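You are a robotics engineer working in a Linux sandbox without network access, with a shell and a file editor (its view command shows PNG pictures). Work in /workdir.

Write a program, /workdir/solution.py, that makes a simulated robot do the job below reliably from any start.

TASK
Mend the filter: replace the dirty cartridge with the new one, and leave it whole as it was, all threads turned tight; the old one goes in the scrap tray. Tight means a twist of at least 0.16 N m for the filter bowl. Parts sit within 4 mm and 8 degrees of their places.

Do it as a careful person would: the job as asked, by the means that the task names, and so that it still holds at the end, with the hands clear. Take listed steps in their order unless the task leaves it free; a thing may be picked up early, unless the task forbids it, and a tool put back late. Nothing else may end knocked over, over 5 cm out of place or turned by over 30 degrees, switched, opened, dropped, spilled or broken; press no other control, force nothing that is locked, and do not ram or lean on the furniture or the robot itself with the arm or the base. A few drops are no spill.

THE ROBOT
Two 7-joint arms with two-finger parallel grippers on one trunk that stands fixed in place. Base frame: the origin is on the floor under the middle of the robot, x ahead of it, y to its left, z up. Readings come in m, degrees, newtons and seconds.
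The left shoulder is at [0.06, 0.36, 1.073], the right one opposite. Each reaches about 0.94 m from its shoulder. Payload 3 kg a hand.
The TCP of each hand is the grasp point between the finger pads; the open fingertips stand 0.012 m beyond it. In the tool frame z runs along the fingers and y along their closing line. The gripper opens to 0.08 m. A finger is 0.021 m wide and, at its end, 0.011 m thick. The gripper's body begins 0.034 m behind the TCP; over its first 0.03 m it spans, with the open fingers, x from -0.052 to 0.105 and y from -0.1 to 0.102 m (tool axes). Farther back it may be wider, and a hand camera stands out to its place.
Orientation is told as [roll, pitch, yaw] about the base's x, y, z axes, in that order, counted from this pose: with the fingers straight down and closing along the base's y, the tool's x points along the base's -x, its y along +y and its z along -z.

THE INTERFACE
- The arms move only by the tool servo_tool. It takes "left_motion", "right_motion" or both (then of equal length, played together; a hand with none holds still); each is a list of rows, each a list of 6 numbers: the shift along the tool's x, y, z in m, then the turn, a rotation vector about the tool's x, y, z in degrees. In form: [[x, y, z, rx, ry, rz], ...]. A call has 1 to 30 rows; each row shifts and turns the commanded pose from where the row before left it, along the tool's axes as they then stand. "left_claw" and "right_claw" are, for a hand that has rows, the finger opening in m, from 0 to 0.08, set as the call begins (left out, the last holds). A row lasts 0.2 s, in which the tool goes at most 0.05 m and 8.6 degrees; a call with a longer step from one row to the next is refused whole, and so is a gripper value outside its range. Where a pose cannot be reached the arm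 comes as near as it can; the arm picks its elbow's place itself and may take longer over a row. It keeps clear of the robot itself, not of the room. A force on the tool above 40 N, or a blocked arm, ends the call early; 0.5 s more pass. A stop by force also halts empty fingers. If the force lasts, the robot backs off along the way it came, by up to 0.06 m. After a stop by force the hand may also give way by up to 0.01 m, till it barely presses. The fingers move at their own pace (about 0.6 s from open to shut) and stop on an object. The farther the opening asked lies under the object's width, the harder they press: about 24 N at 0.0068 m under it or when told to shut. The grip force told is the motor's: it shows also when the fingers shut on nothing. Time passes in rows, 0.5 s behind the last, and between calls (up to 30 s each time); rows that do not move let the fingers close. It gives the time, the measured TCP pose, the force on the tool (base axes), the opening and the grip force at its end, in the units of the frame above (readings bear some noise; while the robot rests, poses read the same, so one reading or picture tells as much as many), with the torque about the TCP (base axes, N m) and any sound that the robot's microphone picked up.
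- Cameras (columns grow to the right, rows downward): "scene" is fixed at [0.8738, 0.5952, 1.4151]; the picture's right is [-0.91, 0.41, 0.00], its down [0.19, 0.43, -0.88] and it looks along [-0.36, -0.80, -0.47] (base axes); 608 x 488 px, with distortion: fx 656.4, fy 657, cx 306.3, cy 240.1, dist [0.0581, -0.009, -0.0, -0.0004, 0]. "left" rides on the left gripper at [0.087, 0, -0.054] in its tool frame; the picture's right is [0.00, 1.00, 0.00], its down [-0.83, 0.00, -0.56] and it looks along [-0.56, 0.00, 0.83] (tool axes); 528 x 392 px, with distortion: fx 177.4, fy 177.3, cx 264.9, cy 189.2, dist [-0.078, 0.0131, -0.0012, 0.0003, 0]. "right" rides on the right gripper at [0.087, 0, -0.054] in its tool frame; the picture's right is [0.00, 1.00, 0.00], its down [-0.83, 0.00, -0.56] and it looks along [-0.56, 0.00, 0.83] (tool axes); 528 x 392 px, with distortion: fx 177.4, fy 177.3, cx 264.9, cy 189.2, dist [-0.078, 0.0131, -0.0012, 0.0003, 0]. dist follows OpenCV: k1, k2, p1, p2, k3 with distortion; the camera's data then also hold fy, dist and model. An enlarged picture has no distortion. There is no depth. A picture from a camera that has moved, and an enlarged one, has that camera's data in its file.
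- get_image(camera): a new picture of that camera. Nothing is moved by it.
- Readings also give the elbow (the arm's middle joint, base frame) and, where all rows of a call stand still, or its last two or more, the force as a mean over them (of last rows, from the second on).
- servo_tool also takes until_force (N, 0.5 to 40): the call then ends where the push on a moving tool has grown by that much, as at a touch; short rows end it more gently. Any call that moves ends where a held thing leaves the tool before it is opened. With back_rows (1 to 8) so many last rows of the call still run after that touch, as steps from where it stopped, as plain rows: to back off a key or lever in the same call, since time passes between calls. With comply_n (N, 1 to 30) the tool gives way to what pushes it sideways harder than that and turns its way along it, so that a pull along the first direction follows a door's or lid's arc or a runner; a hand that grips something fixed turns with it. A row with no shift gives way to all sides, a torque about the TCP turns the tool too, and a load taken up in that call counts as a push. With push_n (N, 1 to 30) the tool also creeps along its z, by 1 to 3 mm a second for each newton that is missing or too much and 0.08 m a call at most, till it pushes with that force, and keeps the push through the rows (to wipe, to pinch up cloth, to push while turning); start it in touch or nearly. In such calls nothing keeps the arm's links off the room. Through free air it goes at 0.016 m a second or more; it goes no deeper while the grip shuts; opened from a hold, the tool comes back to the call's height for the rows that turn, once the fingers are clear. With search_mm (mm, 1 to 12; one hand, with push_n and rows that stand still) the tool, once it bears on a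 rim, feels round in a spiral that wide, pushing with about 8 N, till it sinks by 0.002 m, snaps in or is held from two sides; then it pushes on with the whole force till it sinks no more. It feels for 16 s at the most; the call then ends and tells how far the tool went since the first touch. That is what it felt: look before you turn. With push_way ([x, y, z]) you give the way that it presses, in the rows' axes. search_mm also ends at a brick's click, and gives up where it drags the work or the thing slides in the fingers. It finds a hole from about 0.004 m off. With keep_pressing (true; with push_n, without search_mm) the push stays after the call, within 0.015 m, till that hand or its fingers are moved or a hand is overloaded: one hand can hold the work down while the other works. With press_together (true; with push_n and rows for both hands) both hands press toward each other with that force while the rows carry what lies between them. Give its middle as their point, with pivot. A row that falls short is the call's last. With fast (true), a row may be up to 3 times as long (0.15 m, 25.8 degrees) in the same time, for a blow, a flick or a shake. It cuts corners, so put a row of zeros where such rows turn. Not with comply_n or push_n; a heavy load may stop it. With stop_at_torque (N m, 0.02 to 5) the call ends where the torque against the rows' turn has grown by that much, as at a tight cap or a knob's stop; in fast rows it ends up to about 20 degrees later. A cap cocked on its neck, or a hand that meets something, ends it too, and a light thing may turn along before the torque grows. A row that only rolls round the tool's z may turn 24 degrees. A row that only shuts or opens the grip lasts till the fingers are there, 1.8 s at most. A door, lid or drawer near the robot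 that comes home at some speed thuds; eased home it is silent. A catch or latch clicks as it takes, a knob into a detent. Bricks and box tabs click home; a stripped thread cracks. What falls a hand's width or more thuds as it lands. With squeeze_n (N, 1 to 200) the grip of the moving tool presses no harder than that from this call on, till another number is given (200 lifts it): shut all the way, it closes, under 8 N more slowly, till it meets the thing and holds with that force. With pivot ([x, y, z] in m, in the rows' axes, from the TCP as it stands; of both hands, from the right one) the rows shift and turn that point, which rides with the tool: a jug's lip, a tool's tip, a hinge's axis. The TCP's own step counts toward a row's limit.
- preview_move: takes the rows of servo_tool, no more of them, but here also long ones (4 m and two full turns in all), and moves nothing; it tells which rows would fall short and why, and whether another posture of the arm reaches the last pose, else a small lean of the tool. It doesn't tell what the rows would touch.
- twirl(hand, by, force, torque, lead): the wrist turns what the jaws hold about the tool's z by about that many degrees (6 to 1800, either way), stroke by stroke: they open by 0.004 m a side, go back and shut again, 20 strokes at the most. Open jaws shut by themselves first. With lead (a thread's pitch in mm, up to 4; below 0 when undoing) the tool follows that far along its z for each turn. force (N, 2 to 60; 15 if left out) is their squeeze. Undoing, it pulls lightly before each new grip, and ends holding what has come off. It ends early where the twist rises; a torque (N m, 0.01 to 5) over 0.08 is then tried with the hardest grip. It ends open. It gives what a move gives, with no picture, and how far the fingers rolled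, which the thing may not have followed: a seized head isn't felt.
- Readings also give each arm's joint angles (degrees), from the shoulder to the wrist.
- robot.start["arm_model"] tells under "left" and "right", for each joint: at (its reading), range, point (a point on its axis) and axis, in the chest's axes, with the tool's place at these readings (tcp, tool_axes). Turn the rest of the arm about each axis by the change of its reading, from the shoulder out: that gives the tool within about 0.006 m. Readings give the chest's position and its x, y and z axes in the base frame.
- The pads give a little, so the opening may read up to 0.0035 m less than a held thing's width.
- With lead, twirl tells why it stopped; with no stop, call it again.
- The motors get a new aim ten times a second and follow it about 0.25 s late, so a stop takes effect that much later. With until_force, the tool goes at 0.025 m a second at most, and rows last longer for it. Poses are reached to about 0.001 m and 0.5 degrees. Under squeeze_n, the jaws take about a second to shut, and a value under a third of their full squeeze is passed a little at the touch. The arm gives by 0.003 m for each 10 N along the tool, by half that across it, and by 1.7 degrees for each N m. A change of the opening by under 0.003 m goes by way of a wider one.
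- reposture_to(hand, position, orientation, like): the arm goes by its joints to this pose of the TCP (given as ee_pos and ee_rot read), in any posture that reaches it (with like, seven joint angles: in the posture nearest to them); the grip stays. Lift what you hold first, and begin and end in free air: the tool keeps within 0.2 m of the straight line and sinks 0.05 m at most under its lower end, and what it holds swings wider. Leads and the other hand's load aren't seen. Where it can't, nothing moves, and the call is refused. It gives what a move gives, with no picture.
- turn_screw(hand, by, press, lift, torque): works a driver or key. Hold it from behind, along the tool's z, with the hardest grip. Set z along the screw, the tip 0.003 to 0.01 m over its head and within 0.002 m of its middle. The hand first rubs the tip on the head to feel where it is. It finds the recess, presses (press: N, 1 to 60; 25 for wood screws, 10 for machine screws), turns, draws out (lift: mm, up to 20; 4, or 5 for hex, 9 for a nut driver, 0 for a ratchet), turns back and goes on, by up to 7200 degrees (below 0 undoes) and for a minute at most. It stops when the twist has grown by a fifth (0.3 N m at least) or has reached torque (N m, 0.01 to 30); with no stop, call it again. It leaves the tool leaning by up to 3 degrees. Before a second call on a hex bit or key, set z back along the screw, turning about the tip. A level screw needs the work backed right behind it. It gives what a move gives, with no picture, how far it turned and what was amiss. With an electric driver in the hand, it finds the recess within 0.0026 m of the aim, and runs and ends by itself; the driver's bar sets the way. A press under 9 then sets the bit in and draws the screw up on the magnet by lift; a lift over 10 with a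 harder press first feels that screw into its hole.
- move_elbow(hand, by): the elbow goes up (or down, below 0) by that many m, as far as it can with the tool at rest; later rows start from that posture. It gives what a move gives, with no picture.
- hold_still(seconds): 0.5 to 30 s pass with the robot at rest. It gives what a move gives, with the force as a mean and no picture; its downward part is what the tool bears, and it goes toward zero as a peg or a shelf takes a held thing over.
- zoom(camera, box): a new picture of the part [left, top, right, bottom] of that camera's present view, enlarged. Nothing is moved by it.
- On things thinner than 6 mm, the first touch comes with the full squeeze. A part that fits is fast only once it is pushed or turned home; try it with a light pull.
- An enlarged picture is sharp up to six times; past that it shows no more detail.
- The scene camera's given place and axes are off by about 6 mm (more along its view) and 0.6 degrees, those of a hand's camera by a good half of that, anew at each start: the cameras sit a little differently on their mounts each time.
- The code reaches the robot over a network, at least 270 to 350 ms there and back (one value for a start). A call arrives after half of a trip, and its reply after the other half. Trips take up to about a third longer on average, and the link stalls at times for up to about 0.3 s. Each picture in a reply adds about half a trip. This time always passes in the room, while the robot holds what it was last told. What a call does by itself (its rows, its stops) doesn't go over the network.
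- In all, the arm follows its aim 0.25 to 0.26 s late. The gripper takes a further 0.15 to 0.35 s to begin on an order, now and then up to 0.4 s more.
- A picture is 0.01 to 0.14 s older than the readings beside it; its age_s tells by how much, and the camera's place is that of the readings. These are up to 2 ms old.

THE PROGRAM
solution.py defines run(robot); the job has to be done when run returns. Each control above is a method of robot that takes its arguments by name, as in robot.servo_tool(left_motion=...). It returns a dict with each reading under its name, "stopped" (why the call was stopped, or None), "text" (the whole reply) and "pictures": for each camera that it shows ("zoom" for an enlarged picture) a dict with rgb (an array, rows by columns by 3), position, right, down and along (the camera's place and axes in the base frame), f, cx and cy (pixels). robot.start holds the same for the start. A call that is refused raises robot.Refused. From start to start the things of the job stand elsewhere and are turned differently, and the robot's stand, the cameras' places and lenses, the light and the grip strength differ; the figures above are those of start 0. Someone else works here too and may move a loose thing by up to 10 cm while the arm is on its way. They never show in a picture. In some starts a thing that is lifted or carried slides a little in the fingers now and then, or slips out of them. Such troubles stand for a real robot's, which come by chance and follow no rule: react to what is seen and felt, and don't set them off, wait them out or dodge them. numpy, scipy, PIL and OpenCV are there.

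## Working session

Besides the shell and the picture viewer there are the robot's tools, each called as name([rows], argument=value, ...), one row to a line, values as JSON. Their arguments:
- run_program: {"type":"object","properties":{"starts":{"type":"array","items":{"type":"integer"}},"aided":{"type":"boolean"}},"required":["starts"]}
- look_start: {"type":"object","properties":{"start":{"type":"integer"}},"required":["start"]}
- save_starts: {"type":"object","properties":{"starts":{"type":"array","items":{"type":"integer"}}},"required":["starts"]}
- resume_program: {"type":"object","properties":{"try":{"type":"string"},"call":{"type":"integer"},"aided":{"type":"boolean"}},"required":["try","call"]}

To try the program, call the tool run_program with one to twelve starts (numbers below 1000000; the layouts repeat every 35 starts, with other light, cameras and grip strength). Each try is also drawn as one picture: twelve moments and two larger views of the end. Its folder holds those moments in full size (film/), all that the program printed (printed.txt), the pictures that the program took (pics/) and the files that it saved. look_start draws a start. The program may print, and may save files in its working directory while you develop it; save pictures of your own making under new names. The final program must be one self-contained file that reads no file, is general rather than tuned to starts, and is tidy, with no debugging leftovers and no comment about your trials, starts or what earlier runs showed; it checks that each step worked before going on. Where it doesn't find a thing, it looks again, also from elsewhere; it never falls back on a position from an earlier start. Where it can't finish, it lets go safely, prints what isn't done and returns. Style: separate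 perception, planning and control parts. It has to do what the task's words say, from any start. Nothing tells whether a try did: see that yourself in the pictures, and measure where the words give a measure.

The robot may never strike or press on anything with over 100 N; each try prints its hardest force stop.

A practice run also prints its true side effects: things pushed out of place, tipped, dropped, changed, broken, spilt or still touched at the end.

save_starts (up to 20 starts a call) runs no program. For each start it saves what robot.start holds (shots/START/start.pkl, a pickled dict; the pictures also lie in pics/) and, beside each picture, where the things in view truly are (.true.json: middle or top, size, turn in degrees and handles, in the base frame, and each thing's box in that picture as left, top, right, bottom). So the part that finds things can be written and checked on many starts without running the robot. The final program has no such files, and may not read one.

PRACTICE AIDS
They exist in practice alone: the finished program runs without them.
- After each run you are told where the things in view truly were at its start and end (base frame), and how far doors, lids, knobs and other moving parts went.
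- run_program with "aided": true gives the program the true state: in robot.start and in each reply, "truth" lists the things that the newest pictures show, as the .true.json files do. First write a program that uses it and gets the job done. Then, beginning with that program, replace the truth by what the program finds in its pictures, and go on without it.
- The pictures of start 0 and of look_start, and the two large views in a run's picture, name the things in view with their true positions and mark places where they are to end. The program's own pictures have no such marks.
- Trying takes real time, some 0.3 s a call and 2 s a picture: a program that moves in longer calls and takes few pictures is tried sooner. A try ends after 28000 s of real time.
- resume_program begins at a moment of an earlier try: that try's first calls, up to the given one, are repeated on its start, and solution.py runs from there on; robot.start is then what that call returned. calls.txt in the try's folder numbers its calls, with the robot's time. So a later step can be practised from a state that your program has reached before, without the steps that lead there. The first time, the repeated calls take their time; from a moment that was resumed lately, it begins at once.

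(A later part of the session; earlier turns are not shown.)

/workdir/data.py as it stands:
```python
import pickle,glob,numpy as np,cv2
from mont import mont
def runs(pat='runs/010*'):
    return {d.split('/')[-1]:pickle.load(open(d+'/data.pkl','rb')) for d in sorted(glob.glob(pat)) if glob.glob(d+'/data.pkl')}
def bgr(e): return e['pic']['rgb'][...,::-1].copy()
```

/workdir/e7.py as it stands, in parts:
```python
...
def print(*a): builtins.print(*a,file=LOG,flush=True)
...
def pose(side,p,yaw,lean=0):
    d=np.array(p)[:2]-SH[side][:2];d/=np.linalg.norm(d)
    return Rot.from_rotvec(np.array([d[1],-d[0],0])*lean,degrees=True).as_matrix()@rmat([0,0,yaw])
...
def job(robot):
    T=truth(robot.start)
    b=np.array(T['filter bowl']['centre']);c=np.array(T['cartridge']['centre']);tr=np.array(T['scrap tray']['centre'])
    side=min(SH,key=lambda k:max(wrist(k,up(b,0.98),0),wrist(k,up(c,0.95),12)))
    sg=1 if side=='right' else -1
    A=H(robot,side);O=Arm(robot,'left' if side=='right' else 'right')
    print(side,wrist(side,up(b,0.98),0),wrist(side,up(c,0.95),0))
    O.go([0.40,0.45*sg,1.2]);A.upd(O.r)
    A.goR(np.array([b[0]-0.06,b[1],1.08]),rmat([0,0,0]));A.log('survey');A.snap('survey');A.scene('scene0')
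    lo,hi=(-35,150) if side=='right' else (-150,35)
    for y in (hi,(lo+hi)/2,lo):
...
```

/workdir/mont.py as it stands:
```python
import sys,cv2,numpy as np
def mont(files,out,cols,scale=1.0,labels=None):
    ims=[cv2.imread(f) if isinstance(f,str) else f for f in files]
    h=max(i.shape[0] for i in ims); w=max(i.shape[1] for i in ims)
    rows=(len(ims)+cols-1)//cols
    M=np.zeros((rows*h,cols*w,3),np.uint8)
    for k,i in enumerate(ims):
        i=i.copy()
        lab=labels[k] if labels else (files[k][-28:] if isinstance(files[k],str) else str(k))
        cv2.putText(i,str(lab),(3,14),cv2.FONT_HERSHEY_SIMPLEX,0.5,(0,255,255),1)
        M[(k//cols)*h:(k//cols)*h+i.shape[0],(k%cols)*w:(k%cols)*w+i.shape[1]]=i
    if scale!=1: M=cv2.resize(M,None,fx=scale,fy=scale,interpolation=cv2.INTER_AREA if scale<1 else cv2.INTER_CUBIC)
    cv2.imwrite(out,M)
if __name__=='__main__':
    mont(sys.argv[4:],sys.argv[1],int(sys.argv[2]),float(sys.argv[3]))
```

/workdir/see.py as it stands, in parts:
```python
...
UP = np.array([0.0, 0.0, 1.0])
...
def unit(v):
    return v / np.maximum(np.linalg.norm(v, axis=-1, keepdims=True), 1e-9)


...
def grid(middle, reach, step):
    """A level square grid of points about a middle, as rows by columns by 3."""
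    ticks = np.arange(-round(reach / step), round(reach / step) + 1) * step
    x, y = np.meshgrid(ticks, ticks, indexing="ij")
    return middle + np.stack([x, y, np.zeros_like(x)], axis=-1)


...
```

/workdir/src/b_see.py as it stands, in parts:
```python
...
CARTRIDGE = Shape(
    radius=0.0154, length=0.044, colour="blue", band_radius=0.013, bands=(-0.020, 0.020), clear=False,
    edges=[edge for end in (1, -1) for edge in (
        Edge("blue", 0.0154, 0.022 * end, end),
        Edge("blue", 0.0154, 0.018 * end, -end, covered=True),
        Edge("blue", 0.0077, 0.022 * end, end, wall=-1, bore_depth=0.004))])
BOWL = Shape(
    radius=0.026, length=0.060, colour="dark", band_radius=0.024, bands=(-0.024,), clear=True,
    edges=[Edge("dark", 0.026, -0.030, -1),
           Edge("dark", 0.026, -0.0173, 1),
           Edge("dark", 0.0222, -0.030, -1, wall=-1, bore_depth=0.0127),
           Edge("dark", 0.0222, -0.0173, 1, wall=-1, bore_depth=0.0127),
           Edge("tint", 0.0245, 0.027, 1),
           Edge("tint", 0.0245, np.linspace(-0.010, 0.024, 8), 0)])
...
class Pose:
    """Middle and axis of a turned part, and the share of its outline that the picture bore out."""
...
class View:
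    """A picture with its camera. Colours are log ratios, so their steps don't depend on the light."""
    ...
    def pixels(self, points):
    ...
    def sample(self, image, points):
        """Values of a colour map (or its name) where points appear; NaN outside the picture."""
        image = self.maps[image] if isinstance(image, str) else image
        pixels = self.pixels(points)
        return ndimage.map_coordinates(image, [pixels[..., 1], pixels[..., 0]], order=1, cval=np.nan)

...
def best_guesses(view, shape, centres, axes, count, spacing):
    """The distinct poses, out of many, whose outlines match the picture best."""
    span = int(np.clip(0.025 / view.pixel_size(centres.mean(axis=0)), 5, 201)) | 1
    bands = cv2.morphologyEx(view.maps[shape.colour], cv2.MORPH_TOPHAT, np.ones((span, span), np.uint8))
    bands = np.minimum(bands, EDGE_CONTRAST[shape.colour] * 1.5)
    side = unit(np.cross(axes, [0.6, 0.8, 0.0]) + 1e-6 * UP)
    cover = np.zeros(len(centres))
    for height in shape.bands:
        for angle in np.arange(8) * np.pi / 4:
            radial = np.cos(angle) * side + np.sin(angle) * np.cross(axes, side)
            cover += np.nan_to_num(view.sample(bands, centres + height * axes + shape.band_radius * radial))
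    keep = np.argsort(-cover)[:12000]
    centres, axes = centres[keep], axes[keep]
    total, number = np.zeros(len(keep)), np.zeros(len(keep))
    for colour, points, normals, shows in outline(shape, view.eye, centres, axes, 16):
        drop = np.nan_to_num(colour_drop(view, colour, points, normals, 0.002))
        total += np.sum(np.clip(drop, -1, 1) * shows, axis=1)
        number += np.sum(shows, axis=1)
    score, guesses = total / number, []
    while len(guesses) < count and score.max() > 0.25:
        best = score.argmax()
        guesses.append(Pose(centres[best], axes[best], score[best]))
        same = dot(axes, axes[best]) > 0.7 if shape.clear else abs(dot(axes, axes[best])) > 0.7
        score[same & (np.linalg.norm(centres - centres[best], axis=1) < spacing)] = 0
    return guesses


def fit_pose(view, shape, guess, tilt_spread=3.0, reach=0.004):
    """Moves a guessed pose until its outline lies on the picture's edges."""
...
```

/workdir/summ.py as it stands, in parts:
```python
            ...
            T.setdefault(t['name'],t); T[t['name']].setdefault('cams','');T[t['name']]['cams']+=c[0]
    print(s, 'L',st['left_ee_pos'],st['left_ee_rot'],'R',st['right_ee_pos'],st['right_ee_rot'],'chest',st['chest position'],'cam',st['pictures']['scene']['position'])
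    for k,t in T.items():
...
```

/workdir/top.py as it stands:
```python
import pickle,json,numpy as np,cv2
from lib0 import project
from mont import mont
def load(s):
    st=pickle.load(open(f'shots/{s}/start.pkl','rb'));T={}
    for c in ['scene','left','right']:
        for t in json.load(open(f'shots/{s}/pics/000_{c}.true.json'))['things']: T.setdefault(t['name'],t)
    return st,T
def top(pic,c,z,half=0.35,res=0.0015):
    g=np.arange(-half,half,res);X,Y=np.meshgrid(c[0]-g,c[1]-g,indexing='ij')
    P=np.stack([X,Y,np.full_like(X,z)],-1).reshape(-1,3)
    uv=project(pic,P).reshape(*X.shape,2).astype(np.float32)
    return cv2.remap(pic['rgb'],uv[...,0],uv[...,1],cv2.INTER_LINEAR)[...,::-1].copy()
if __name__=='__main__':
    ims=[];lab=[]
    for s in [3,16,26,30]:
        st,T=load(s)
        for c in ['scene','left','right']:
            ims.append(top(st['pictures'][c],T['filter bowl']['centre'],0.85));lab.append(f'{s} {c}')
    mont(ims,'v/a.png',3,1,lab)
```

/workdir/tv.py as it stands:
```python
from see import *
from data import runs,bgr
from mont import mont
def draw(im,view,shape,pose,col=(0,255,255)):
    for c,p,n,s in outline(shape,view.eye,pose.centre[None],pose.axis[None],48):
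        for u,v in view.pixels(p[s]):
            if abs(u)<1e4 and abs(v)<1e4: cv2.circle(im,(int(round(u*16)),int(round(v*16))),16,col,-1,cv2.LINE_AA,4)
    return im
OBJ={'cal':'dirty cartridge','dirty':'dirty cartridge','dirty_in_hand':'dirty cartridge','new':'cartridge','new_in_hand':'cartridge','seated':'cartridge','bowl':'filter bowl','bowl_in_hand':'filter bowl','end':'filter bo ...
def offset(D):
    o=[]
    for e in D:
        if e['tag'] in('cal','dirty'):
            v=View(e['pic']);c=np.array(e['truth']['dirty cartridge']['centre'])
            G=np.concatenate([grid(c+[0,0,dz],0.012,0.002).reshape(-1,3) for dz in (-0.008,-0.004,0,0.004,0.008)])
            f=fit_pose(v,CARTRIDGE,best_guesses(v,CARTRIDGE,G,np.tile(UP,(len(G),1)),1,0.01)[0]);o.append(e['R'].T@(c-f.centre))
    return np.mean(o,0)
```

```bash
cd /workdir && sed -i 's/0\.0154,/0.01545,/g; s/0\.018 \* end/0.0175 * end/; s/0\.0077/0.0081/; s/0\.0222/0.0221/g; s/Edge("tint", 0.0245, 0.027/Edge("tint", 0.0242, 0.027/; s/-0\.0173/-0.0174/g; s/0\.0127/0.0126/g' src/b_see.py && cat src/a_head.py src/b_see.py > see.py && cat > /tmp/b.py <<'E'
import sys,time;sys.path.insert(0,'/workdir')
from tv import *
from top import load
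for s in range(40):
    st,T=load(s);v=View(st['pictures']['scene']);t=time.time()
    C=np.concatenate([grid(np.array([0.65,0,z]),0.45,0.003).reshape(-1,3) for z in np.arange(0.72,1.05,0.05)])
    G=best_guesses(v,CARTRIDGE,C,np.tile(UP,(len(C),1)),12,0.015)
    o=[]
    for g in G:
        l='-'
        for n in ('cartridge','dirty cartridge'):
            if np.linalg.norm(v.pixels(g.centre)-v.pixels(np.array(T[n]['centre'])))<14: l=n[0].upper()
        o.append(f'{l}{g.support:.2f}({g.centre[2]:.2f})')
    print(s,round(time.time()-t,1),' '.join(o))
E
python /tmp/b.py
```

```text
0 6.3 C0.99(0.87) C0.93(0.82) D0.84(0.92) C0.79(0.92) D0.72(0.87) -0.62(1.02) D0.61(0.97) -0.60(1.02) C0.57(0.77) D0.55(0.82) C0.55(0.72) C0.54(0.97)
1 4.9 C0.76(0.92) C0.74(0.87) D0.69(0.92) D0.68(0.97) C0.67(0.82) C0.61(0.97) D0.61(0.87) D0.55(1.02) C0.52(0.77) -0.49(0.77) -0.48(0.82) C0.46(1.02)
2 5.4 C0.88(0.87) C0.87(0.92) D0.78(0.92) C0.71(0.82) D0.67(0.87) C0.64(0.97) D0.62(0.97) D0.52(1.02) -0.52(0.97) -0.52(0.87) -0.51(0.92) C0.51(0.77)
3 6.6 C0.82(0.92) C0.78(0.87) C0.75(0.82) D0.69(0.92) C0.64(0.97) C0.64(0.77) D0.64(0.97) C0.59(1.02) D0.59(0.87) D0.55(1.02) -0.52(1.02) C0.50(0.72)
4 6.7 C0.97(0.87) C0.90(0.82) C0.79(0.92) -0.71(0.92) -0.68(0.87) C0.54(0.77) -0.54(0.97) -0.52(0.72) C0.48(0.97) -0.48(0.77) -0.45(0.82) -0.42(0.72)
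5 7.6 D0.85(0.92) C0.81(0.87) D0.78(0.87) C0.77(0.82) D0.73(0.97) C0.71(0.92) C0.60(0.77) D0.58(1.02) C0.53(0.72) C0.53(0.77) C0.52(0.72) C0.50(0.97)
6 5.3 C0.96(0.87) C0.91(0.92) D0.86(0.92) C0.78(0.82) D0.72(0.87) D0.71(0.97) C0.58(0.97) D0.52(1.02) -0.51(0.87) -0.49(0.82) C0.48(0.77) D0.47(0.82)
7 5.7 -0.94(0.87) D0.86(0.92) -0.85(0.82) -0.82(0.92) D0.77(0.87) D0.76(0.97) C0.62(0.97) D0.55(1.02) C0.52(0.87) C0.51(0.92) -0.51(0.77) D0.50(0.82)
8 5.5 C0.93(0.87) C0.82(0.92) D0.79(0.92) C0.78(0.82) D0.71(0.87) D0.64(0.97) D0.57(0.82) C0.54(0.97) C0.54(0.77) C0.52(0.72) C0.52(0.72) D0.51(1.02)
9 4.6 C0.88(0.87) D0.83(0.92) C0.79(0.92) C0.73(0.82) D0.71(0.87) D0.64(0.97) C0.53(0.97) C0.51(0.77) -0.51(0.97) -0.51(0.92) D0.50(0.82) C0.50(0.72)
10 4.1 C0.86(0.87) D0.76(0.92) C0.74(0.92) C0.73(0.82) D0.67(0.97) D0.60(0.87) C0.56(0.97) C0.52(0.77) C0.51(0.87) C0.50(0.92) D0.50(1.02) D0.49(0.92)
11 6.2 C0.90(0.87) C0.81(0.82) D0.77(0.92) D0.69(0.87) C0.62(0.92) D0.55(0.97) D0.51(0.82) C0.47(0.77) C0.43(0.72) C0.41(0.97) -0.40(0.72) D0.39(1.02)
12 5.9 C0.94(0.87) C0.91(0.82) D0.83(0.92) C0.78(0.92) D0.76(0.87) D0.65(0.97) C0.57(0.77) D0.55(0.82) C0.55(0.97) C0.53(0.72) -0.52(0.77) -0.51(0.82)
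13 4.6 C0.95(0.87) C0.93(0.92) D0.76(0.92) C0.75(0.82) D0.72(0.97) C0.71(0.97) D0.63(0.87) D0.53(1.02) C0.52(0.77) C0.51(0.82) C0.51(0.77) C0.51(1.02)
14 5.3 C0.87(0.87) C0.77(0.82) C0.75(0.92) D0.74(0.92) D0.66(0.97) D0.64(0.87) -0.58(0.92) -0.57(0.87) C0.56(0.97) C0.54(0.77) -0.50(0.82) -0.50(0.77)
15 5.6 C0.92(0.87) C0.86(0.92) D0.83(0.92) C0.74(0.82) D0.73(0.97) D0.68(0.87) C0.65(0.97) D0.54(1.02) C0.52(0.82) C0.52(0.87) C0.51(0.77) C0.50(0.92)
16 5.0 C0.99(0.87) D0.85(0.92) C0.82(0.82) C0.78(0.92) D0.70(0.87) D0.60(0.97) -0.59(1.02) C0.55(0.77) C0.55(0.72) D0.52(0.82) -0.50(1.02) D0.48(0.77)
17 5.8 D0.76(0.92) C0.66(0.87) -0.64(0.92) -0.62(0.87) -0.61(0.87) -0.59(1.02) -0.58(0.92) -0.57(0.97) C0.57(0.82) -0.57(0.97) D0.57(0.97) -0.57(1.02)
18 5.1 C0.94(0.87) C0.90(0.92) C0.86(0.82) D0.77(0.92) D0.70(0.87) D0.68(0.97) C0.66(0.97) C0.58(0.77) C0.56(0.72) D0.54(1.02) -0.51(0.97) C0.51(0.77)
19 5.3 C0.93(0.87) C0.81(0.82) C0.81(0.92) D0.81(0.92) D0.72(0.87) D0.68(0.97) C0.63(0.97) C0.56(0.77) D0.55(0.82) D0.52(1.02) -0.50(0.87) -0.50(0.92)
20 5.3 C0.93(0.87) C0.82(0.92) D0.76(0.92) C0.76(0.82) D0.67(0.87) D0.66(0.97) C0.62(0.97) C0.55(0.77) D0.53(1.02) C0.52(0.72) C0.50(0.77) -0.49(0.87)
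21 4.5 C0.93(0.87) C0.82(0.82) C0.74(0.92) D0.51(0.92) C0.51(0.77) -0.48(0.77) C0.45(0.97) C0.45(0.72) D0.44(0.97) -0.43(0.82) -0.40(0.72) D0.40(0.87)
22 4.5 C0.99(0.87) D0.83(0.92) C0.81(0.82) C0.80(0.92) D0.65(0.87) D0.63(0.97) -0.59(1.02) -0.58(1.02) C0.56(0.97) D0.54(0.82) C0.53(0.77) C0.50(0.72)
23 4.9 C0.90(0.87) C0.79(0.82) C0.79(0.92) D0.77(0.92) D0.71(0.97) D0.70(0.87) C0.61(0.97) D0.60(1.02) C0.56(0.77) D0.51(0.82) -0.51(0.87) -0.50(0.87)
24 6.8 C0.98(0.87) C0.82(0.92) C0.76(0.82) D0.50(0.92) C0.47(0.77) C0.45(0.97) -0.44(0.77) C0.43(0.72) -0.41(0.72) -0.40(0.72) -0.40(0.82) D0.39(0.97)
25 4.7 C0.89(0.87) D0.83(0.92) C0.81(0.82) C0.77(0.92) D0.76(0.87) D0.68(0.97) D0.55(0.82) C0.53(0.72) -0.53(0.72) C0.52(0.77) -0.52(0.72) -0.51(0.77)
26 5.4 C0.94(0.87) C0.82(0.82) D0.79(0.92) C0.78(0.92) D0.77(0.87) D0.71(0.97) C0.63(0.97) D0.60(0.82) C0.57(0.77) C0.52(0.82) C0.51(0.77) D0.51(1.02)
27 6.3 C0.93(0.87) C0.82(0.82) C0.77(0.92) D0.76(0.92) D0.71(0.87) D0.64(0.97) C0.55(0.97) C0.54(0.77) D0.50(0.82) D0.50(1.02) -0.48(0.87) C0.47(0.72)
28 5.2 C0.97(0.87) C0.89(0.82) C0.88(0.92) D0.86(0.92) D0.78(0.97) D0.76(0.87) C0.55(0.97) -0.52(0.82) -0.52(0.77) D0.52(1.02) D0.51(0.82) C0.50(0.77)
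29 8.5 C0.90(0.87) C0.86(0.82) C0.85(0.92) D0.76(0.92) D0.71(0.87) D0.67(0.97) C0.62(0.97) C0.59(0.77) C0.51(0.72) D0.51(1.02) -0.51(0.82) -0.50(0.77)
30 6.4 C0.96(0.87) C0.81(0.92) D0.79(0.92) C0.74(0.82) -0.70(1.02) D0.66(0.87) D0.59(0.97) -0.59(0.97) C0.55(0.77) -0.53(1.02) -0.52(0.97) C0.52(0.97)
31 5.3 C0.90(0.87) C0.83(0.82) C0.83(0.92) D0.80(0.92) D0.72(0.87) D0.71(0.97) C0.64(0.77) C0.63(0.97) -0.58(0.92) D0.57(1.02) D0.56(0.97) C0.52(0.92)
32 5.2 C0.92(0.87) D0.79(0.92) C0.77(0.92) C0.75(0.82) D0.73(0.97) D0.67(0.87) -0.60(0.72) -0.56(0.77) D0.55(1.02) C0.50(0.97) C0.49(0.77) D0.45(0.82)
33 5.7 C0.89(0.87) C0.80(0.92) D0.77(0.92) C0.71(0.82) D0.66(0.87) D0.65(0.97) C0.60(0.97) D0.52(0.82) D0.51(1.02) -0.49(0.82) C0.48(0.77) -0.48(0.87)
34 5.6 C0.86(0.87) D0.83(0.92) C0.75(0.82) C0.75(0.92) D0.67(0.87) D0.66(0.97) C0.58(0.72) C0.54(0.77) D0.51(0.82) C0.49(0.97) D0.48(1.02) D0.43(0.77)
35 6.4 C0.91(0.87) C0.86(0.92) C0.81(0.82) D0.80(0.92) D0.73(0.97) D0.73(0.87) C0.60(0.97) C0.55(0.77) D0.52(1.02) -0.51(0.92) -0.50(0.82) D0.50(0.82)
36 6.6 C0.91(0.87) C0.82(0.92) D0.80(0.92) D0.76(0.87) C0.74(0.82) D0.63(0.97) -0.56(0.87) -0.56(1.02) -0.54(1.02) C0.53(0.97) -0.50(0.72) -0.49(0.92)
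37 6.1 C0.91(0.87) C0.85(0.92) C0.81(0.82) D0.81(0.92) D0.77(0.97) D0.73(0.87) C0.65(0.77) C0.63(0.97) D0.60(1.02) D0.58(0.82) -0.56(0.72) -0.51(0.77)
38 5.7 C0.77(0.87) D0.74(0.92) C0.73(0.92) C0.67(0.82) D0.65(0.87) D0.64(0.97) C0.57(0.97) C0.54(0.77) C0.53(1.02) D0.52(1.02) C0.52(0.72) -0.49(1.02)
39 7.6 C0.90(0.87) D0.82(0.92) C0.79(0.92) C0.77(0.82) D0.68(0.87) D0.64(0.97) C0.51(0.97) C0.51(0.77) -0.51(0.77) C0.51(0.72) D0.50(0.82) -0.49(0.72)
```

```bash
cd /workdir && cat > /tmp/c.py <<'E'
import sys,math;sys.path.insert(0,'/workdir')
from top import *
SH={'left':np.array([0.06,0.36,1.073]),'right':np.array([0.06,-0.36,1.073])}
def wrist(side,p,z,lean=0):
    r=np.linalg.norm(np.array(p)[:2]-SH[side][:2]);a=math.radians(lean)
    return math.hypot(r-0.207*math.sin(a)-0.088*math.cos(a),z-1.073+0.207*math.cos(a)-0.088*math.sin(a))
for s in range(35):
    st,T=load(s);b=T['filter bowl']['centre'];c=T['cartridge']['centre'];t=T['scrap tray']['centre']
    print(s,b[:2],np.subtract(c,b)[:2].round(2),np.subtract(t,b)[:2].round(2),' '.join(f"{k[0]}: {wrist(k,b,0.917):.3f} {wrist(k,b,1.0):.3f} c {wrist(k,c,0.88):.3f} t {wrist(k,t,0.95):.3f} |" for k in SH),st['left_ee_pos'],st['right_ee_pos'],st['chest position'][2])
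print(st['arm_model']['left']['range'])
E
python /tmp/c.py
```

```text
0 [0.74, -0.065] [-0.17  0.1 ] [-0.15 -0.02] l: 0.716 0.726 c 0.516 t 0.613 | r: 0.655 0.667 c 0.558 t 0.519 | [0.5594, 0.2451, 1.1093] [0.475, -0.2078, 1.136] 1.0731
1 [0.64, -0.015] [-0.21  0.12] [-0.15 -0.04] l: 0.605 0.617 c 0.368 t 0.518 | r: 0.589 0.602 c 0.505 t 0.450 | [0.6497, 0.244, 1.1966] [0.5737, -0.2735, 1.1659] 1.073
2 [0.74, -0.115] [-0.08  0.1 ] [-0.14 -0.01] l: 0.743 0.753 c 0.619 t 0.642 | r: 0.637 0.649 c 0.607 t 0.503 | [0.6251, 0.1627, 1.1168] [0.5448, -0.3048, 1.1646] 1.0731
3 [0.64, 0.035] [-0.04 -0.07] [-0.17 -0.03] l: 0.579 0.592 c 0.583 t 0.463 | r: 0.616 0.628 c 0.544 t 0.475 | [0.542, 0.2338, 1.2037] [0.5328, -0.1758, 1.1393] 1.0731
4 [0.69, -0.065] [-0.16  0.13] [-0.15 -0.01] l: 0.674 0.685 c 0.468 t 0.563 | r: 0.610 0.622 c 0.547 t 0.478 | [0.6411, 0.2307, 1.1259] [0.5816, -0.346, 1.1793] 1.0731
5 [0.79, -0.115] [-0.06 -0.06] [-0.16 -0.01] l: 0.785 0.794 c 0.764 t 0.668 | r: 0.684 0.695 c 0.606 t 0.534 | [0.6086, 0.1248, 1.1806] [0.6208, -0.3227, 1.1506] 1.0731
6 [0.74, -0.015] [-0.18  0.06] [-0.15 -0.05] l: 0.690 0.701 c 0.504 t 0.600 | r: 0.676 0.688 c 0.562 t 0.531 | [0.5778, 0.282, 1.2142] [0.5048, -0.2144, 1.1382] 1.0731
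7 [0.69, -0.115] [0.02 0.13] [-0.14  0.  ] l: 0.703 0.714 c 0.647 t 0.599 | r: 0.590 0.603 c 0.664 t 0.467 | [0.5131, 0.1634, 1.1408] [0.4739, -0.2743, 1.1853] 1.0729
8 [0.74, 0.085] [-0.07  0.09] [-0.14 -0.05] l: 0.648 0.659 c 0.549 t 0.553 | r: 0.726 0.737 c 0.719 t 0.591 | [0.5937, 0.2754, 1.154] [0.6523, -0.2361, 1.1661] 1.073
9 [0.69, -0.015] [0.05 0.12] [-0.15  0.  ] l: 0.647 0.659 c 0.641 t 0.521 | r: 0.632 0.644 c 0.740 t 0.509 | [0.5429, 0.3006, 1.2034] [0.6177, -0.2364, 1.118] 1.073
10 [0.69, -0.115] [0.   0.09] [-0.16 -0.01] l: 0.703 0.714 c 0.651 t 0.593 | r: 0.590 0.603 c 0.628 t 0.445 | [0.5943, 0.1751, 1.1288] [0.5622, -0.3528, 1.1381] 1.0729
11 [0.69, 0.035] [-0.14  0.08] [-0.16 -0.06] l: 0.623 0.635 c 0.458 t 0.525 | r: 0.658 0.669 c 0.598 t 0.500 | [0.4793, 0.193, 1.1665] [0.5779, -0.2643, 1.112] 1.0729
12 [0.69, 0.035] [0.07 0.11] [-0.16  0.03] l: 0.623 0.635 c 0.647 t 0.471 | r: 0.658 0.669 c 0.774 t 0.549 | [0.5783, 0.3759, 1.1432] [0.6031, -0.2578, 1.1524] 1.0731
13 [0.64, -0.015] [-0.06 -0.09] [-0.12  0.08] l: 0.605 0.617 c 0.608 t 0.469 | r: 0.589 0.602 c 0.490 t 0.541 | [0.6332, 0.2145, 1.1237] [0.6354, -0.2218, 1.2048] 1.0728
14 [0.64, -0.015] [0.03 0.11] [-0.13  0.06] l: 0.605 0.617 c 0.581 t 0.470 | r: 0.589 0.602 c 0.674 t 0.526 | [0.5641, 0.2072, 1.1977] [0.5139, -0.2026, 1.1823] 1.073
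15 [0.79, -0.065] [-0.07  0.14] [-0.16 -0.04] l: 0.758 0.768 c 0.629 t 0.656 | r: 0.701 0.712 c 0.697 t 0.542 | [0.5564, 0.2235, 1.1388] [0.5985, -0.3512, 1.2015] 1.0729
16 [0.74, 0.035] [0.09 0.06] [-0.14 -0.02] l: 0.668 0.679 c 0.724 t 0.558 | r: 0.700 0.711 c 0.808 t 0.578 | [0.5298, 0.2254, 1.136] [0.6344, -0.2232, 1.1071] 1.0731
17 [0.64, -0.115] [-0.1   0.13] [-0.14 -0.02] l: 0.664 0.675 c 0.499 t 0.580 | r: 0.544 0.558 c 0.521 t 0.421 | [0.6013, 0.1135, 1.159] [0.4559, -0.301, 1.1595] 1.0731
18 [0.74, -0.065] [-0.09 -0.1 ] [-0.13  0.02] l: 0.716 0.726 c 0.702 t 0.601 | r: 0.655 0.667 c 0.531 t 0.554 | [0.6595, 0.1312, 1.1858] [0.4987, -0.2617, 1.1615] 1.0729
19 [0.69, -0.015] [0.02 0.1 ] [-0.15  0.04] l: 0.647 0.659 c 0.617 t 0.509 | r: 0.632 0.644 c 0.703 t 0.532 | [0.5496, 0.2912, 1.1261] [0.5343, -0.1714, 1.1359] 1.073
20 [0.74, 0.035] [-0.13  0.14] [-0.11 -0.05] l: 0.668 0.679 c 0.488 t 0.600 | r: 0.700 0.711 c 0.677 t 0.588 | [0.5194, 0.2784, 1.1264] [0.5019, -0.1355, 1.1529] 1.0729
21 [0.74, -0.015] [-0.08  0.12] [-0.14 -0.04] l: 0.690 0.701 c 0.563 t 0.601 | r: 0.676 0.688 c 0.670 t 0.540 | [0.5466, 0.1899, 1.1131] [0.5731, -0.2033, 1.1184] 1.0729
22 [0.69, 0.035] [-0.07  0.07] [-0.15 -0.06] l: 0.623 0.635 c 0.530 t 0.534 | r: 0.658 0.669 c 0.646 t 0.506 | [0.6358, 0.2708, 1.1125] [0.6633, -0.1736, 1.2004] 1.0732
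23 [0.69, -0.015] [-0.04  0.14] [-0.13 -0.  ] l: 0.647 0.659 c 0.543 t 0.548 | r: 0.632 0.644 c 0.676 t 0.527 | [0.5804, 0.3199, 1.1627] [0.5072, -0.1968, 1.1398] 1.073
24 [0.69, -0.065] [-0.04  0.11] [-0.16 -0.06] l: 0.674 0.685 c 0.583 t 0.593 | r: 0.610 0.622 c 0.629 t 0.441 | [0.5864, 0.1286, 1.1129] [0.4843, -0.2252, 1.1093] 1.0729
25 [0.74, -0.015] [-0.14  0.16] [-0.1  -0.01] l: 0.690 0.701 c 0.495 t 0.615 | r: 0.676 0.688 c 0.653 t 0.588 | [0.5092, 0.225, 1.109] [0.6093, -0.1748, 1.1626] 1.0731
26 [0.74, -0.015] [ 0.09 -0.06] [-0.12  0.1 ] l: 0.690 0.701 c 0.793 t 0.540 | r: 0.676 0.688 c 0.729 t 0.633 | [0.6311, 0.2219, 1.203] [0.6209, -0.3222, 1.1239] 1.0731
27 [0.69, -0.115] [-0.15  0.11] [-0.1  -0.06] l: 0.703 0.714 c 0.513 t 0.670 | r: 0.590 0.603 c 0.511 t 0.482 | [0.5175, 0.1223, 1.2109] [0.5447, -0.3035, 1.2132] 1.0731
28 [0.69, 0.085] [ 0.02 -0.07] [-0.17 -0.04] l: 0.602 0.614 c 0.648 t 0.477 | r: 0.685 0.696 c 0.666 t 0.533 | [0.5523, 0.2437, 1.1669] [0.655, -0.137, 1.1795] 1.0731
29 [0.79, -0.065] [-0.1  -0.09] [-0.14  0.01] l: 0.758 0.768 c 0.722 t 0.636 | r: 0.701 0.712 c 0.574 t 0.579 | [0.6438, 0.2098, 1.1646] [0.5756, -0.2533, 1.1663] 1.0731
30 [0.74, 0.035] [0.02 0.16] [-0.13  0.01] l: 0.668 0.679 c 0.630 t 0.557 | r: 0.700 0.711 c 0.809 t 0.601 | [0.5676, 0.2542, 1.1361] [0.5061, -0.1212, 1.2153] 1.0731
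31 [0.79, -0.115] [-0.12  0.08] [-0.14 -0.05] l: 0.785 0.794 c 0.636 t 0.708 | r: 0.684 0.695 c 0.601 t 0.543 | [0.527, 0.0837, 1.1632] [0.4416, -0.2647, 1.1452] 1.0731
32 [0.79, -0.115] [-0.1   0.12] [-0.11 -0.06] l: 0.785 0.794 c 0.634 t 0.735 | r: 0.684 0.695 c 0.636 t 0.562 | [0.642, 0.147, 1.1766] [0.457, -0.2575, 1.1782] 1.0729
33 [0.79, -0.065] [-0.02 -0.09] [-0.15  0.03] l: 0.758 0.768 c 0.788 t 0.625 | r: 0.701 0.712 c 0.649 t 0.586 | [0.5759, 0.1898, 1.1917] [0.5294, -0.356, 1.1911] 1.0729
34 [0.64, -0.065] [-0.12  0.15] [-0.14 -0.02] l: 0.633 0.645 c 0.450 t 0.545 | r: 0.565 0.578 c 0.552 t 0.433 | [0.6302, 0.2647, 1.1941] [0.4612, -0.2622, 1.1956] 1.0729
[[-164.0, 164.0], [-99.0, 99.0], [-164.0, 164.0], [6.0, 174.0], [-164.0, 164.0], [-33.0, 179.0], [-209.0, 119.0]]
```

```bash
cd /workdir && python - <<'E'
s=open('src/b_see.py').read()
s=s.replace("        score[same & (np.linalg.norm(centres - centres[best], axis=1) < spacing)] = 0\n",
"        aside = np.cross(centres - centres[best], unit(centres[best] - view.eye))\n        score[same & (np.linalg.norm(aside, axis=1) < spacing)] = 0\n")
open('src/b_see.py','w').write(s)
E
cat src/a_head.py src/b_see.py > see.py; cat > /tmp/c.py <<'E'
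import sys,time;sys.path.insert(0,'/workdir')
from tv import *
from top import load
def pleats(view,pose):
    toward=unit(view.eye-pose.centre);up=pose.axis*np.sign(toward@pose.axis)
    front=unit(toward-(toward@up)*up);flank=np.cross(up,front)
    ang=np.radians(np.linspace(-45,45,9))[:,None,None];h=np.linspace(-0.012,0.008,6)[None,:,None]
    P=pose.centre+0.0145*(np.cos(ang)*front+np.sin(ang)*flank)+h*up
    cap=pose.centre+0.020*up+0.0145*(np.cos(ang)*front+np.sin(ang)*flank)
    bright=np.percentile(view.maps['dark'],15)
    return np.nanmedian(view.sample('dark',P))-bright,np.nanmedian(view.sample('dark',P))-np.nanmedian(view.sample('dark',cap)),np.nanmedian(view.sample('red',P))-np.median(view.maps['red'][view.maps['dark']<bright]),toward@front
R=runs();S={}
for k,D in R.items():
    off=offset(D)
    for e in D:
        if e['side']=='scene':continue
        v=View(e['pic'],e['R']@off)
        for n in ('cartridge','dirty cartridge'):
            if not (OBJ.get(e['tag'])==n or e['tag'] in('survey','survey_end') or (e['tag']=='end' and n=='cartridge') or (e['tag']=='after_tray')):continue
            t=e['truth'][n]
            if t['tilt']>0:continue
            f=fit_pose(v,CARTRIDGE,Pose(np.array(t['centre']),UP),reach=0.003)
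            if f.support<0.3:continue
            S.setdefault((n,e['tag']),[]).append([*pleats(v,f),f.support])
        if e['tag']=='end':
            c=np.array(e['truth']['filter bowl']['centre'])
            f=fit_pose(v,BOWL,Pose(c,UP));B2=BOWL._replace(edges=[x for x in BOWL.edges if x.wall>0]);f2=fit_pose(v,B2,Pose(c,UP))
            print(k,((f.centre-c)*1000).round(1),round(f.tilt,1),round(f.support,2),((f2.centre-c)*1000).round(1),round(f2.tilt,1),round(f2.support,2))
for s in range(40):
    st,T=load(s);v=View(st['pictures']['scene'])
    for n in ('cartridge','dirty cartridge'):
        c=np.array(T[n]['centre']);C=grid(c,0.03,0.002).reshape(-1,3)
        G=best_guesses(v,CARTRIDGE,C,np.tile(UP,(len(C),1)),1,0.01)
        f=fit_pose(v,CARTRIDGE,G[0]);S.setdefault((n,'scene'),[]).append([*pleats(v,f),f.support])
for k in sorted(S):
    a=np.array(S[k]);print(k,len(a),np.nanmin(a,0).round(2),np.nanmax(a,0).round(2))
E
python /tmp/c.py 2>&1 | grep -v Warn; python - <<'E'
import json
T=json.load(open('/workdir/shots/16/pics/000_scene.true.json'))['things']
for t in T: print({k:v for k,v in t.items() if k!='box'})
E
```

```text
010_start1 [-0.8  0.3  1.1] 0.5 0.61 [-1.1  0.3  1.1] 0.3 0.8
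010_start17 [-0.1 -0.5  0.6] 0.2 0.67 [-0.5 -0.5  1.1] 0.2 0.82
010_start2 [ 0.6  0.4 -0.2] 0.2 0.64 [ 0.4  0.4 -0.3] 0.3 0.78
010_start22 [0.5 0.3 0.3] 0.1 0.77 [0.4 0.3 0.3] 0.4 0.95
010_start28 [-0.2 -0.4  0.6] 0.4 0.61 [-0.8 -0.3  0.9] 0.4 0.78
010_start3 [ 0.1 -0.2 -0. ] 0.4 0.64 [-0.1 -0.2 -0.1] 0.1 0.79
010_start30 [0.  0.  0.6] 1.1 0.68 [-0.3  0.   0.4] 0.4 0.82
010_start33 [-0.4 -0.1  0.6] 0.2 0.69 [-0.7 -0.1  0.8] 0.2 0.83
010_start4 [0.3 0.5 0.2] 0.3 0.69 [-0.4  0.3  0.7] 0.4 0.83
010_start5 [ 0.5 -0.   0.6] 0.4 0.64 [-0.2  0.   1.3] 0.3 0.73
010_start8 [-0.2  0.2  0.4] 0.5 0.69 [-0.3  0.3  0.2] 0.2 0.9
('cartridge', 'after_tray') 10 [1.05 0.11 0.01 0.74 0.63] [1.42 0.4  0.13 0.89 0.93]
('cartridge', 'end') 9 [ 0.93  0.1  -0.05  0.58  0.83] [ 1.11  0.24 -0.02  0.6   0.93]
('cartridge', 'new') 12 [ 0.62 -0.24 -0.07  0.56  0.96] [1.03 0.12 0.05 0.66 1.  ]
('cartridge', 'new_in_hand') 22 [ 0.56 -0.3  -0.02  0.81  0.94] [1.33 0.05 0.07 0.85 1.  ]
('cartridge', 'scene') 40 [ 0.59  0.   -0.06  0.4   0.7 ] [1.21 0.39 0.05 0.84 1.  ]
('cartridge', 'seated') 12 [ 0.67 -0.15 -0.01  0.57  0.95] [1.22 0.1  0.07 0.61 1.  ]
('cartridge', 'survey') 12 [ 0.78  0.1  -0.03  0.37  0.81] [1.13 0.59 0.03 0.69 0.99]
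('cartridge', 'survey_end') 9 [ 0.94  0.3  -0.07  0.64  0.69] [ 1.21  0.56 -0.03  0.65  0.85]
('dirty cartridge', 'after_tray') 12 [1.51 0.82 0.39 0.5  0.83] [1.68 0.98 0.5  0.54 0.99]
('dirty cartridge', 'cal') 36 [ 0.91  0.33 -0.01  0.56  0.79] [1.67 0.7  0.07 0.61 1.  ]
('dirty cartridge', 'dirty') 12 [1.39 0.41 0.35 0.57 0.86] [1.72 0.6  0.44 0.61 1.  ]
('dirty cartridge', 'dirty_in_hand') 12 [1.54 0.42 0.36 0.8  0.96] [1.88 0.72 0.41 0.85 1.  ]
('dirty cartridge', 'scene') 40 [ 1.01  0.4  -0.05  0.37  0.42] [1.54 0.91 0.05 0.85 0.99]
('dirty cartridge', 'survey') 12 [ 1.25  0.68 -0.01  0.53  0.47] [1.36 0.81 0.04 0.56 0.65]
('dirty cartridge', 'survey_end') 11 [ 0.58  0.03 -0.57  0.08  0.92] [1.28 0.67 0.11 0.27 1.  ]
{'name': 'cartridge', 'centre': [0.829, 0.1, 0.872], 'size': [0.031, 0.029, 0.044], 'yaw': -154.0, 'tilt': 0, 'foot_top_z': [0.85, 0.894]}
{'name': 'filter bowl', 'centre': [0.74, 0.035, 0.91], 'size': [0.053, 0.053, 0.06], 'yaw': -90.0, 'tilt': 0, 'foot_top_z': [0.88, 0.94]}
{'name': 'dirty cartridge', 'centre': [0.74, 0.035, 0.91], 'size': [0.031, 0.029, 0.044], 'yaw': -90.0, 'tilt': 0, 'foot_top_z': [0.888, 0.932]}
{'name': 'scrap', 'top': [0.601, 0.018, 0.854], 'size': [0.114, 0.094], 'yaw': -96.0}
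{'name': 'blue t-shirt', 'centre': [0.633, 0.319, 0.876], 'corners': [[0.733, 0.228, 0.858], [0.666, 0.429, 0.858], [0.521, 0.354, 0.855], [0.57, 0.24, 0.881]], 'top_z': 0.923}
{'name': 'scrap tray', 'centre': [0.601, 0.018, 0.861], 'size': [0.12, 0.1, 0.022], 'yaw': -96.0, 'tilt': 0, 'foot_top_z': [0.85, 0.872]}
```

```bash
cd /workdir && cat > /tmp/c.py <<'E'
import sys,time;sys.path.insert(0,'/workdir')
from tv import *
from top import load
ims=[];lab=[]
FIL=CARTRIDGE._replace(edges=CARTRIDGE.edges+[e for e in BOWL.edges if e.wall>0])
for s in [4,21,24,17,0,1,7,38]:
    st,T=load(s);p=st['pictures']['scene'];v=View(p);c=np.array(T['filter bowl']['centre']);u,w=v.pixels(c).astype(int)
    im=cv2.copyMakeBorder(p['rgb'][...,::-1],100,100,100,100,0)
    ims.append(cv2.resize(im[w+30:w+170,u+30:u+170],None,fx=3,fy=3,interpolation=cv2.INTER_CUBIC));lab.append(s)
    C=np.concatenate([grid(np.array([0.65,0,z]),0.45,0.003).reshape(-1,3) for z in np.arange(0.72,1.05,0.05)])
    for sh in (FIL,BOWL):
        G=best_guesses(v,sh,C,np.tile(UP,(len(C),1)),5,0.02);o=[]
        for g in G:
            l='-'
            for n in ('cartridge','dirty cartridge'):
                if np.linalg.norm(v.pixels(g.centre)-v.pixels(np.array(T[n]['centre'])))<16: l=n[0].upper()
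            o.append(f'{l}{g.support:.2f}({g.centre[2]:.2f})')
        print(s,' '.join(o))
mont(ims,'v/a.png',4,1,lab)
E
python /tmp/c.py
```

```text
4 D0.73(0.92) C0.45(0.87) -0.31(0.77) -0.28(0.72)
4 D0.69(0.92) -0.31(0.92) -0.29(0.87) -0.27(0.92)
21 D0.62(0.92) C0.43(0.87) -0.42(0.77) -0.33(0.72) -0.29(0.72)
21 D0.70(0.87) -0.44(0.72) -0.37(0.72) -0.36(1.02) -0.35(0.82)
24 D0.67(0.92) C0.45(0.87) -0.32(0.77) -0.32(0.72) -0.31(0.77)
24 D0.75(0.92) -0.39(0.82) -0.36(0.77) -0.35(0.72) -0.31(0.82)
17 D0.82(0.92) -0.62(0.97) -0.49(0.92) -0.47(0.97) C0.38(0.72)
17 D0.78(0.92) -0.53(0.92) -0.42(0.97) -0.39(0.82) -0.37(0.87)
0 D0.80(0.92) C0.50(0.87) -0.36(0.72) -0.32(0.72) -0.26(0.77)
0 D0.71(0.92) -0.33(0.97) -0.29(1.02) -0.26(0.82) -0.26(0.87)
1 D0.67(0.92) C0.34(0.92) -0.30(0.72) -0.30(0.92) C0.29(0.72)
1 D0.65(0.92) -0.38(0.92) -0.31(0.97) -0.30(0.77) C0.29(0.77)
7 D0.77(0.87) D0.43(0.77) C0.40(0.87) -0.27(0.72)
7 D0.63(0.92) -0.35(1.02) -0.32(0.97) D0.30(0.72) -0.25(0.72)
38 D0.71(0.87) C0.41(0.72) -0.39(0.92) -0.31(0.77)
38 D0.73(0.87) D0.29(0.77) -0.26(0.72) -0.25(0.87)
```

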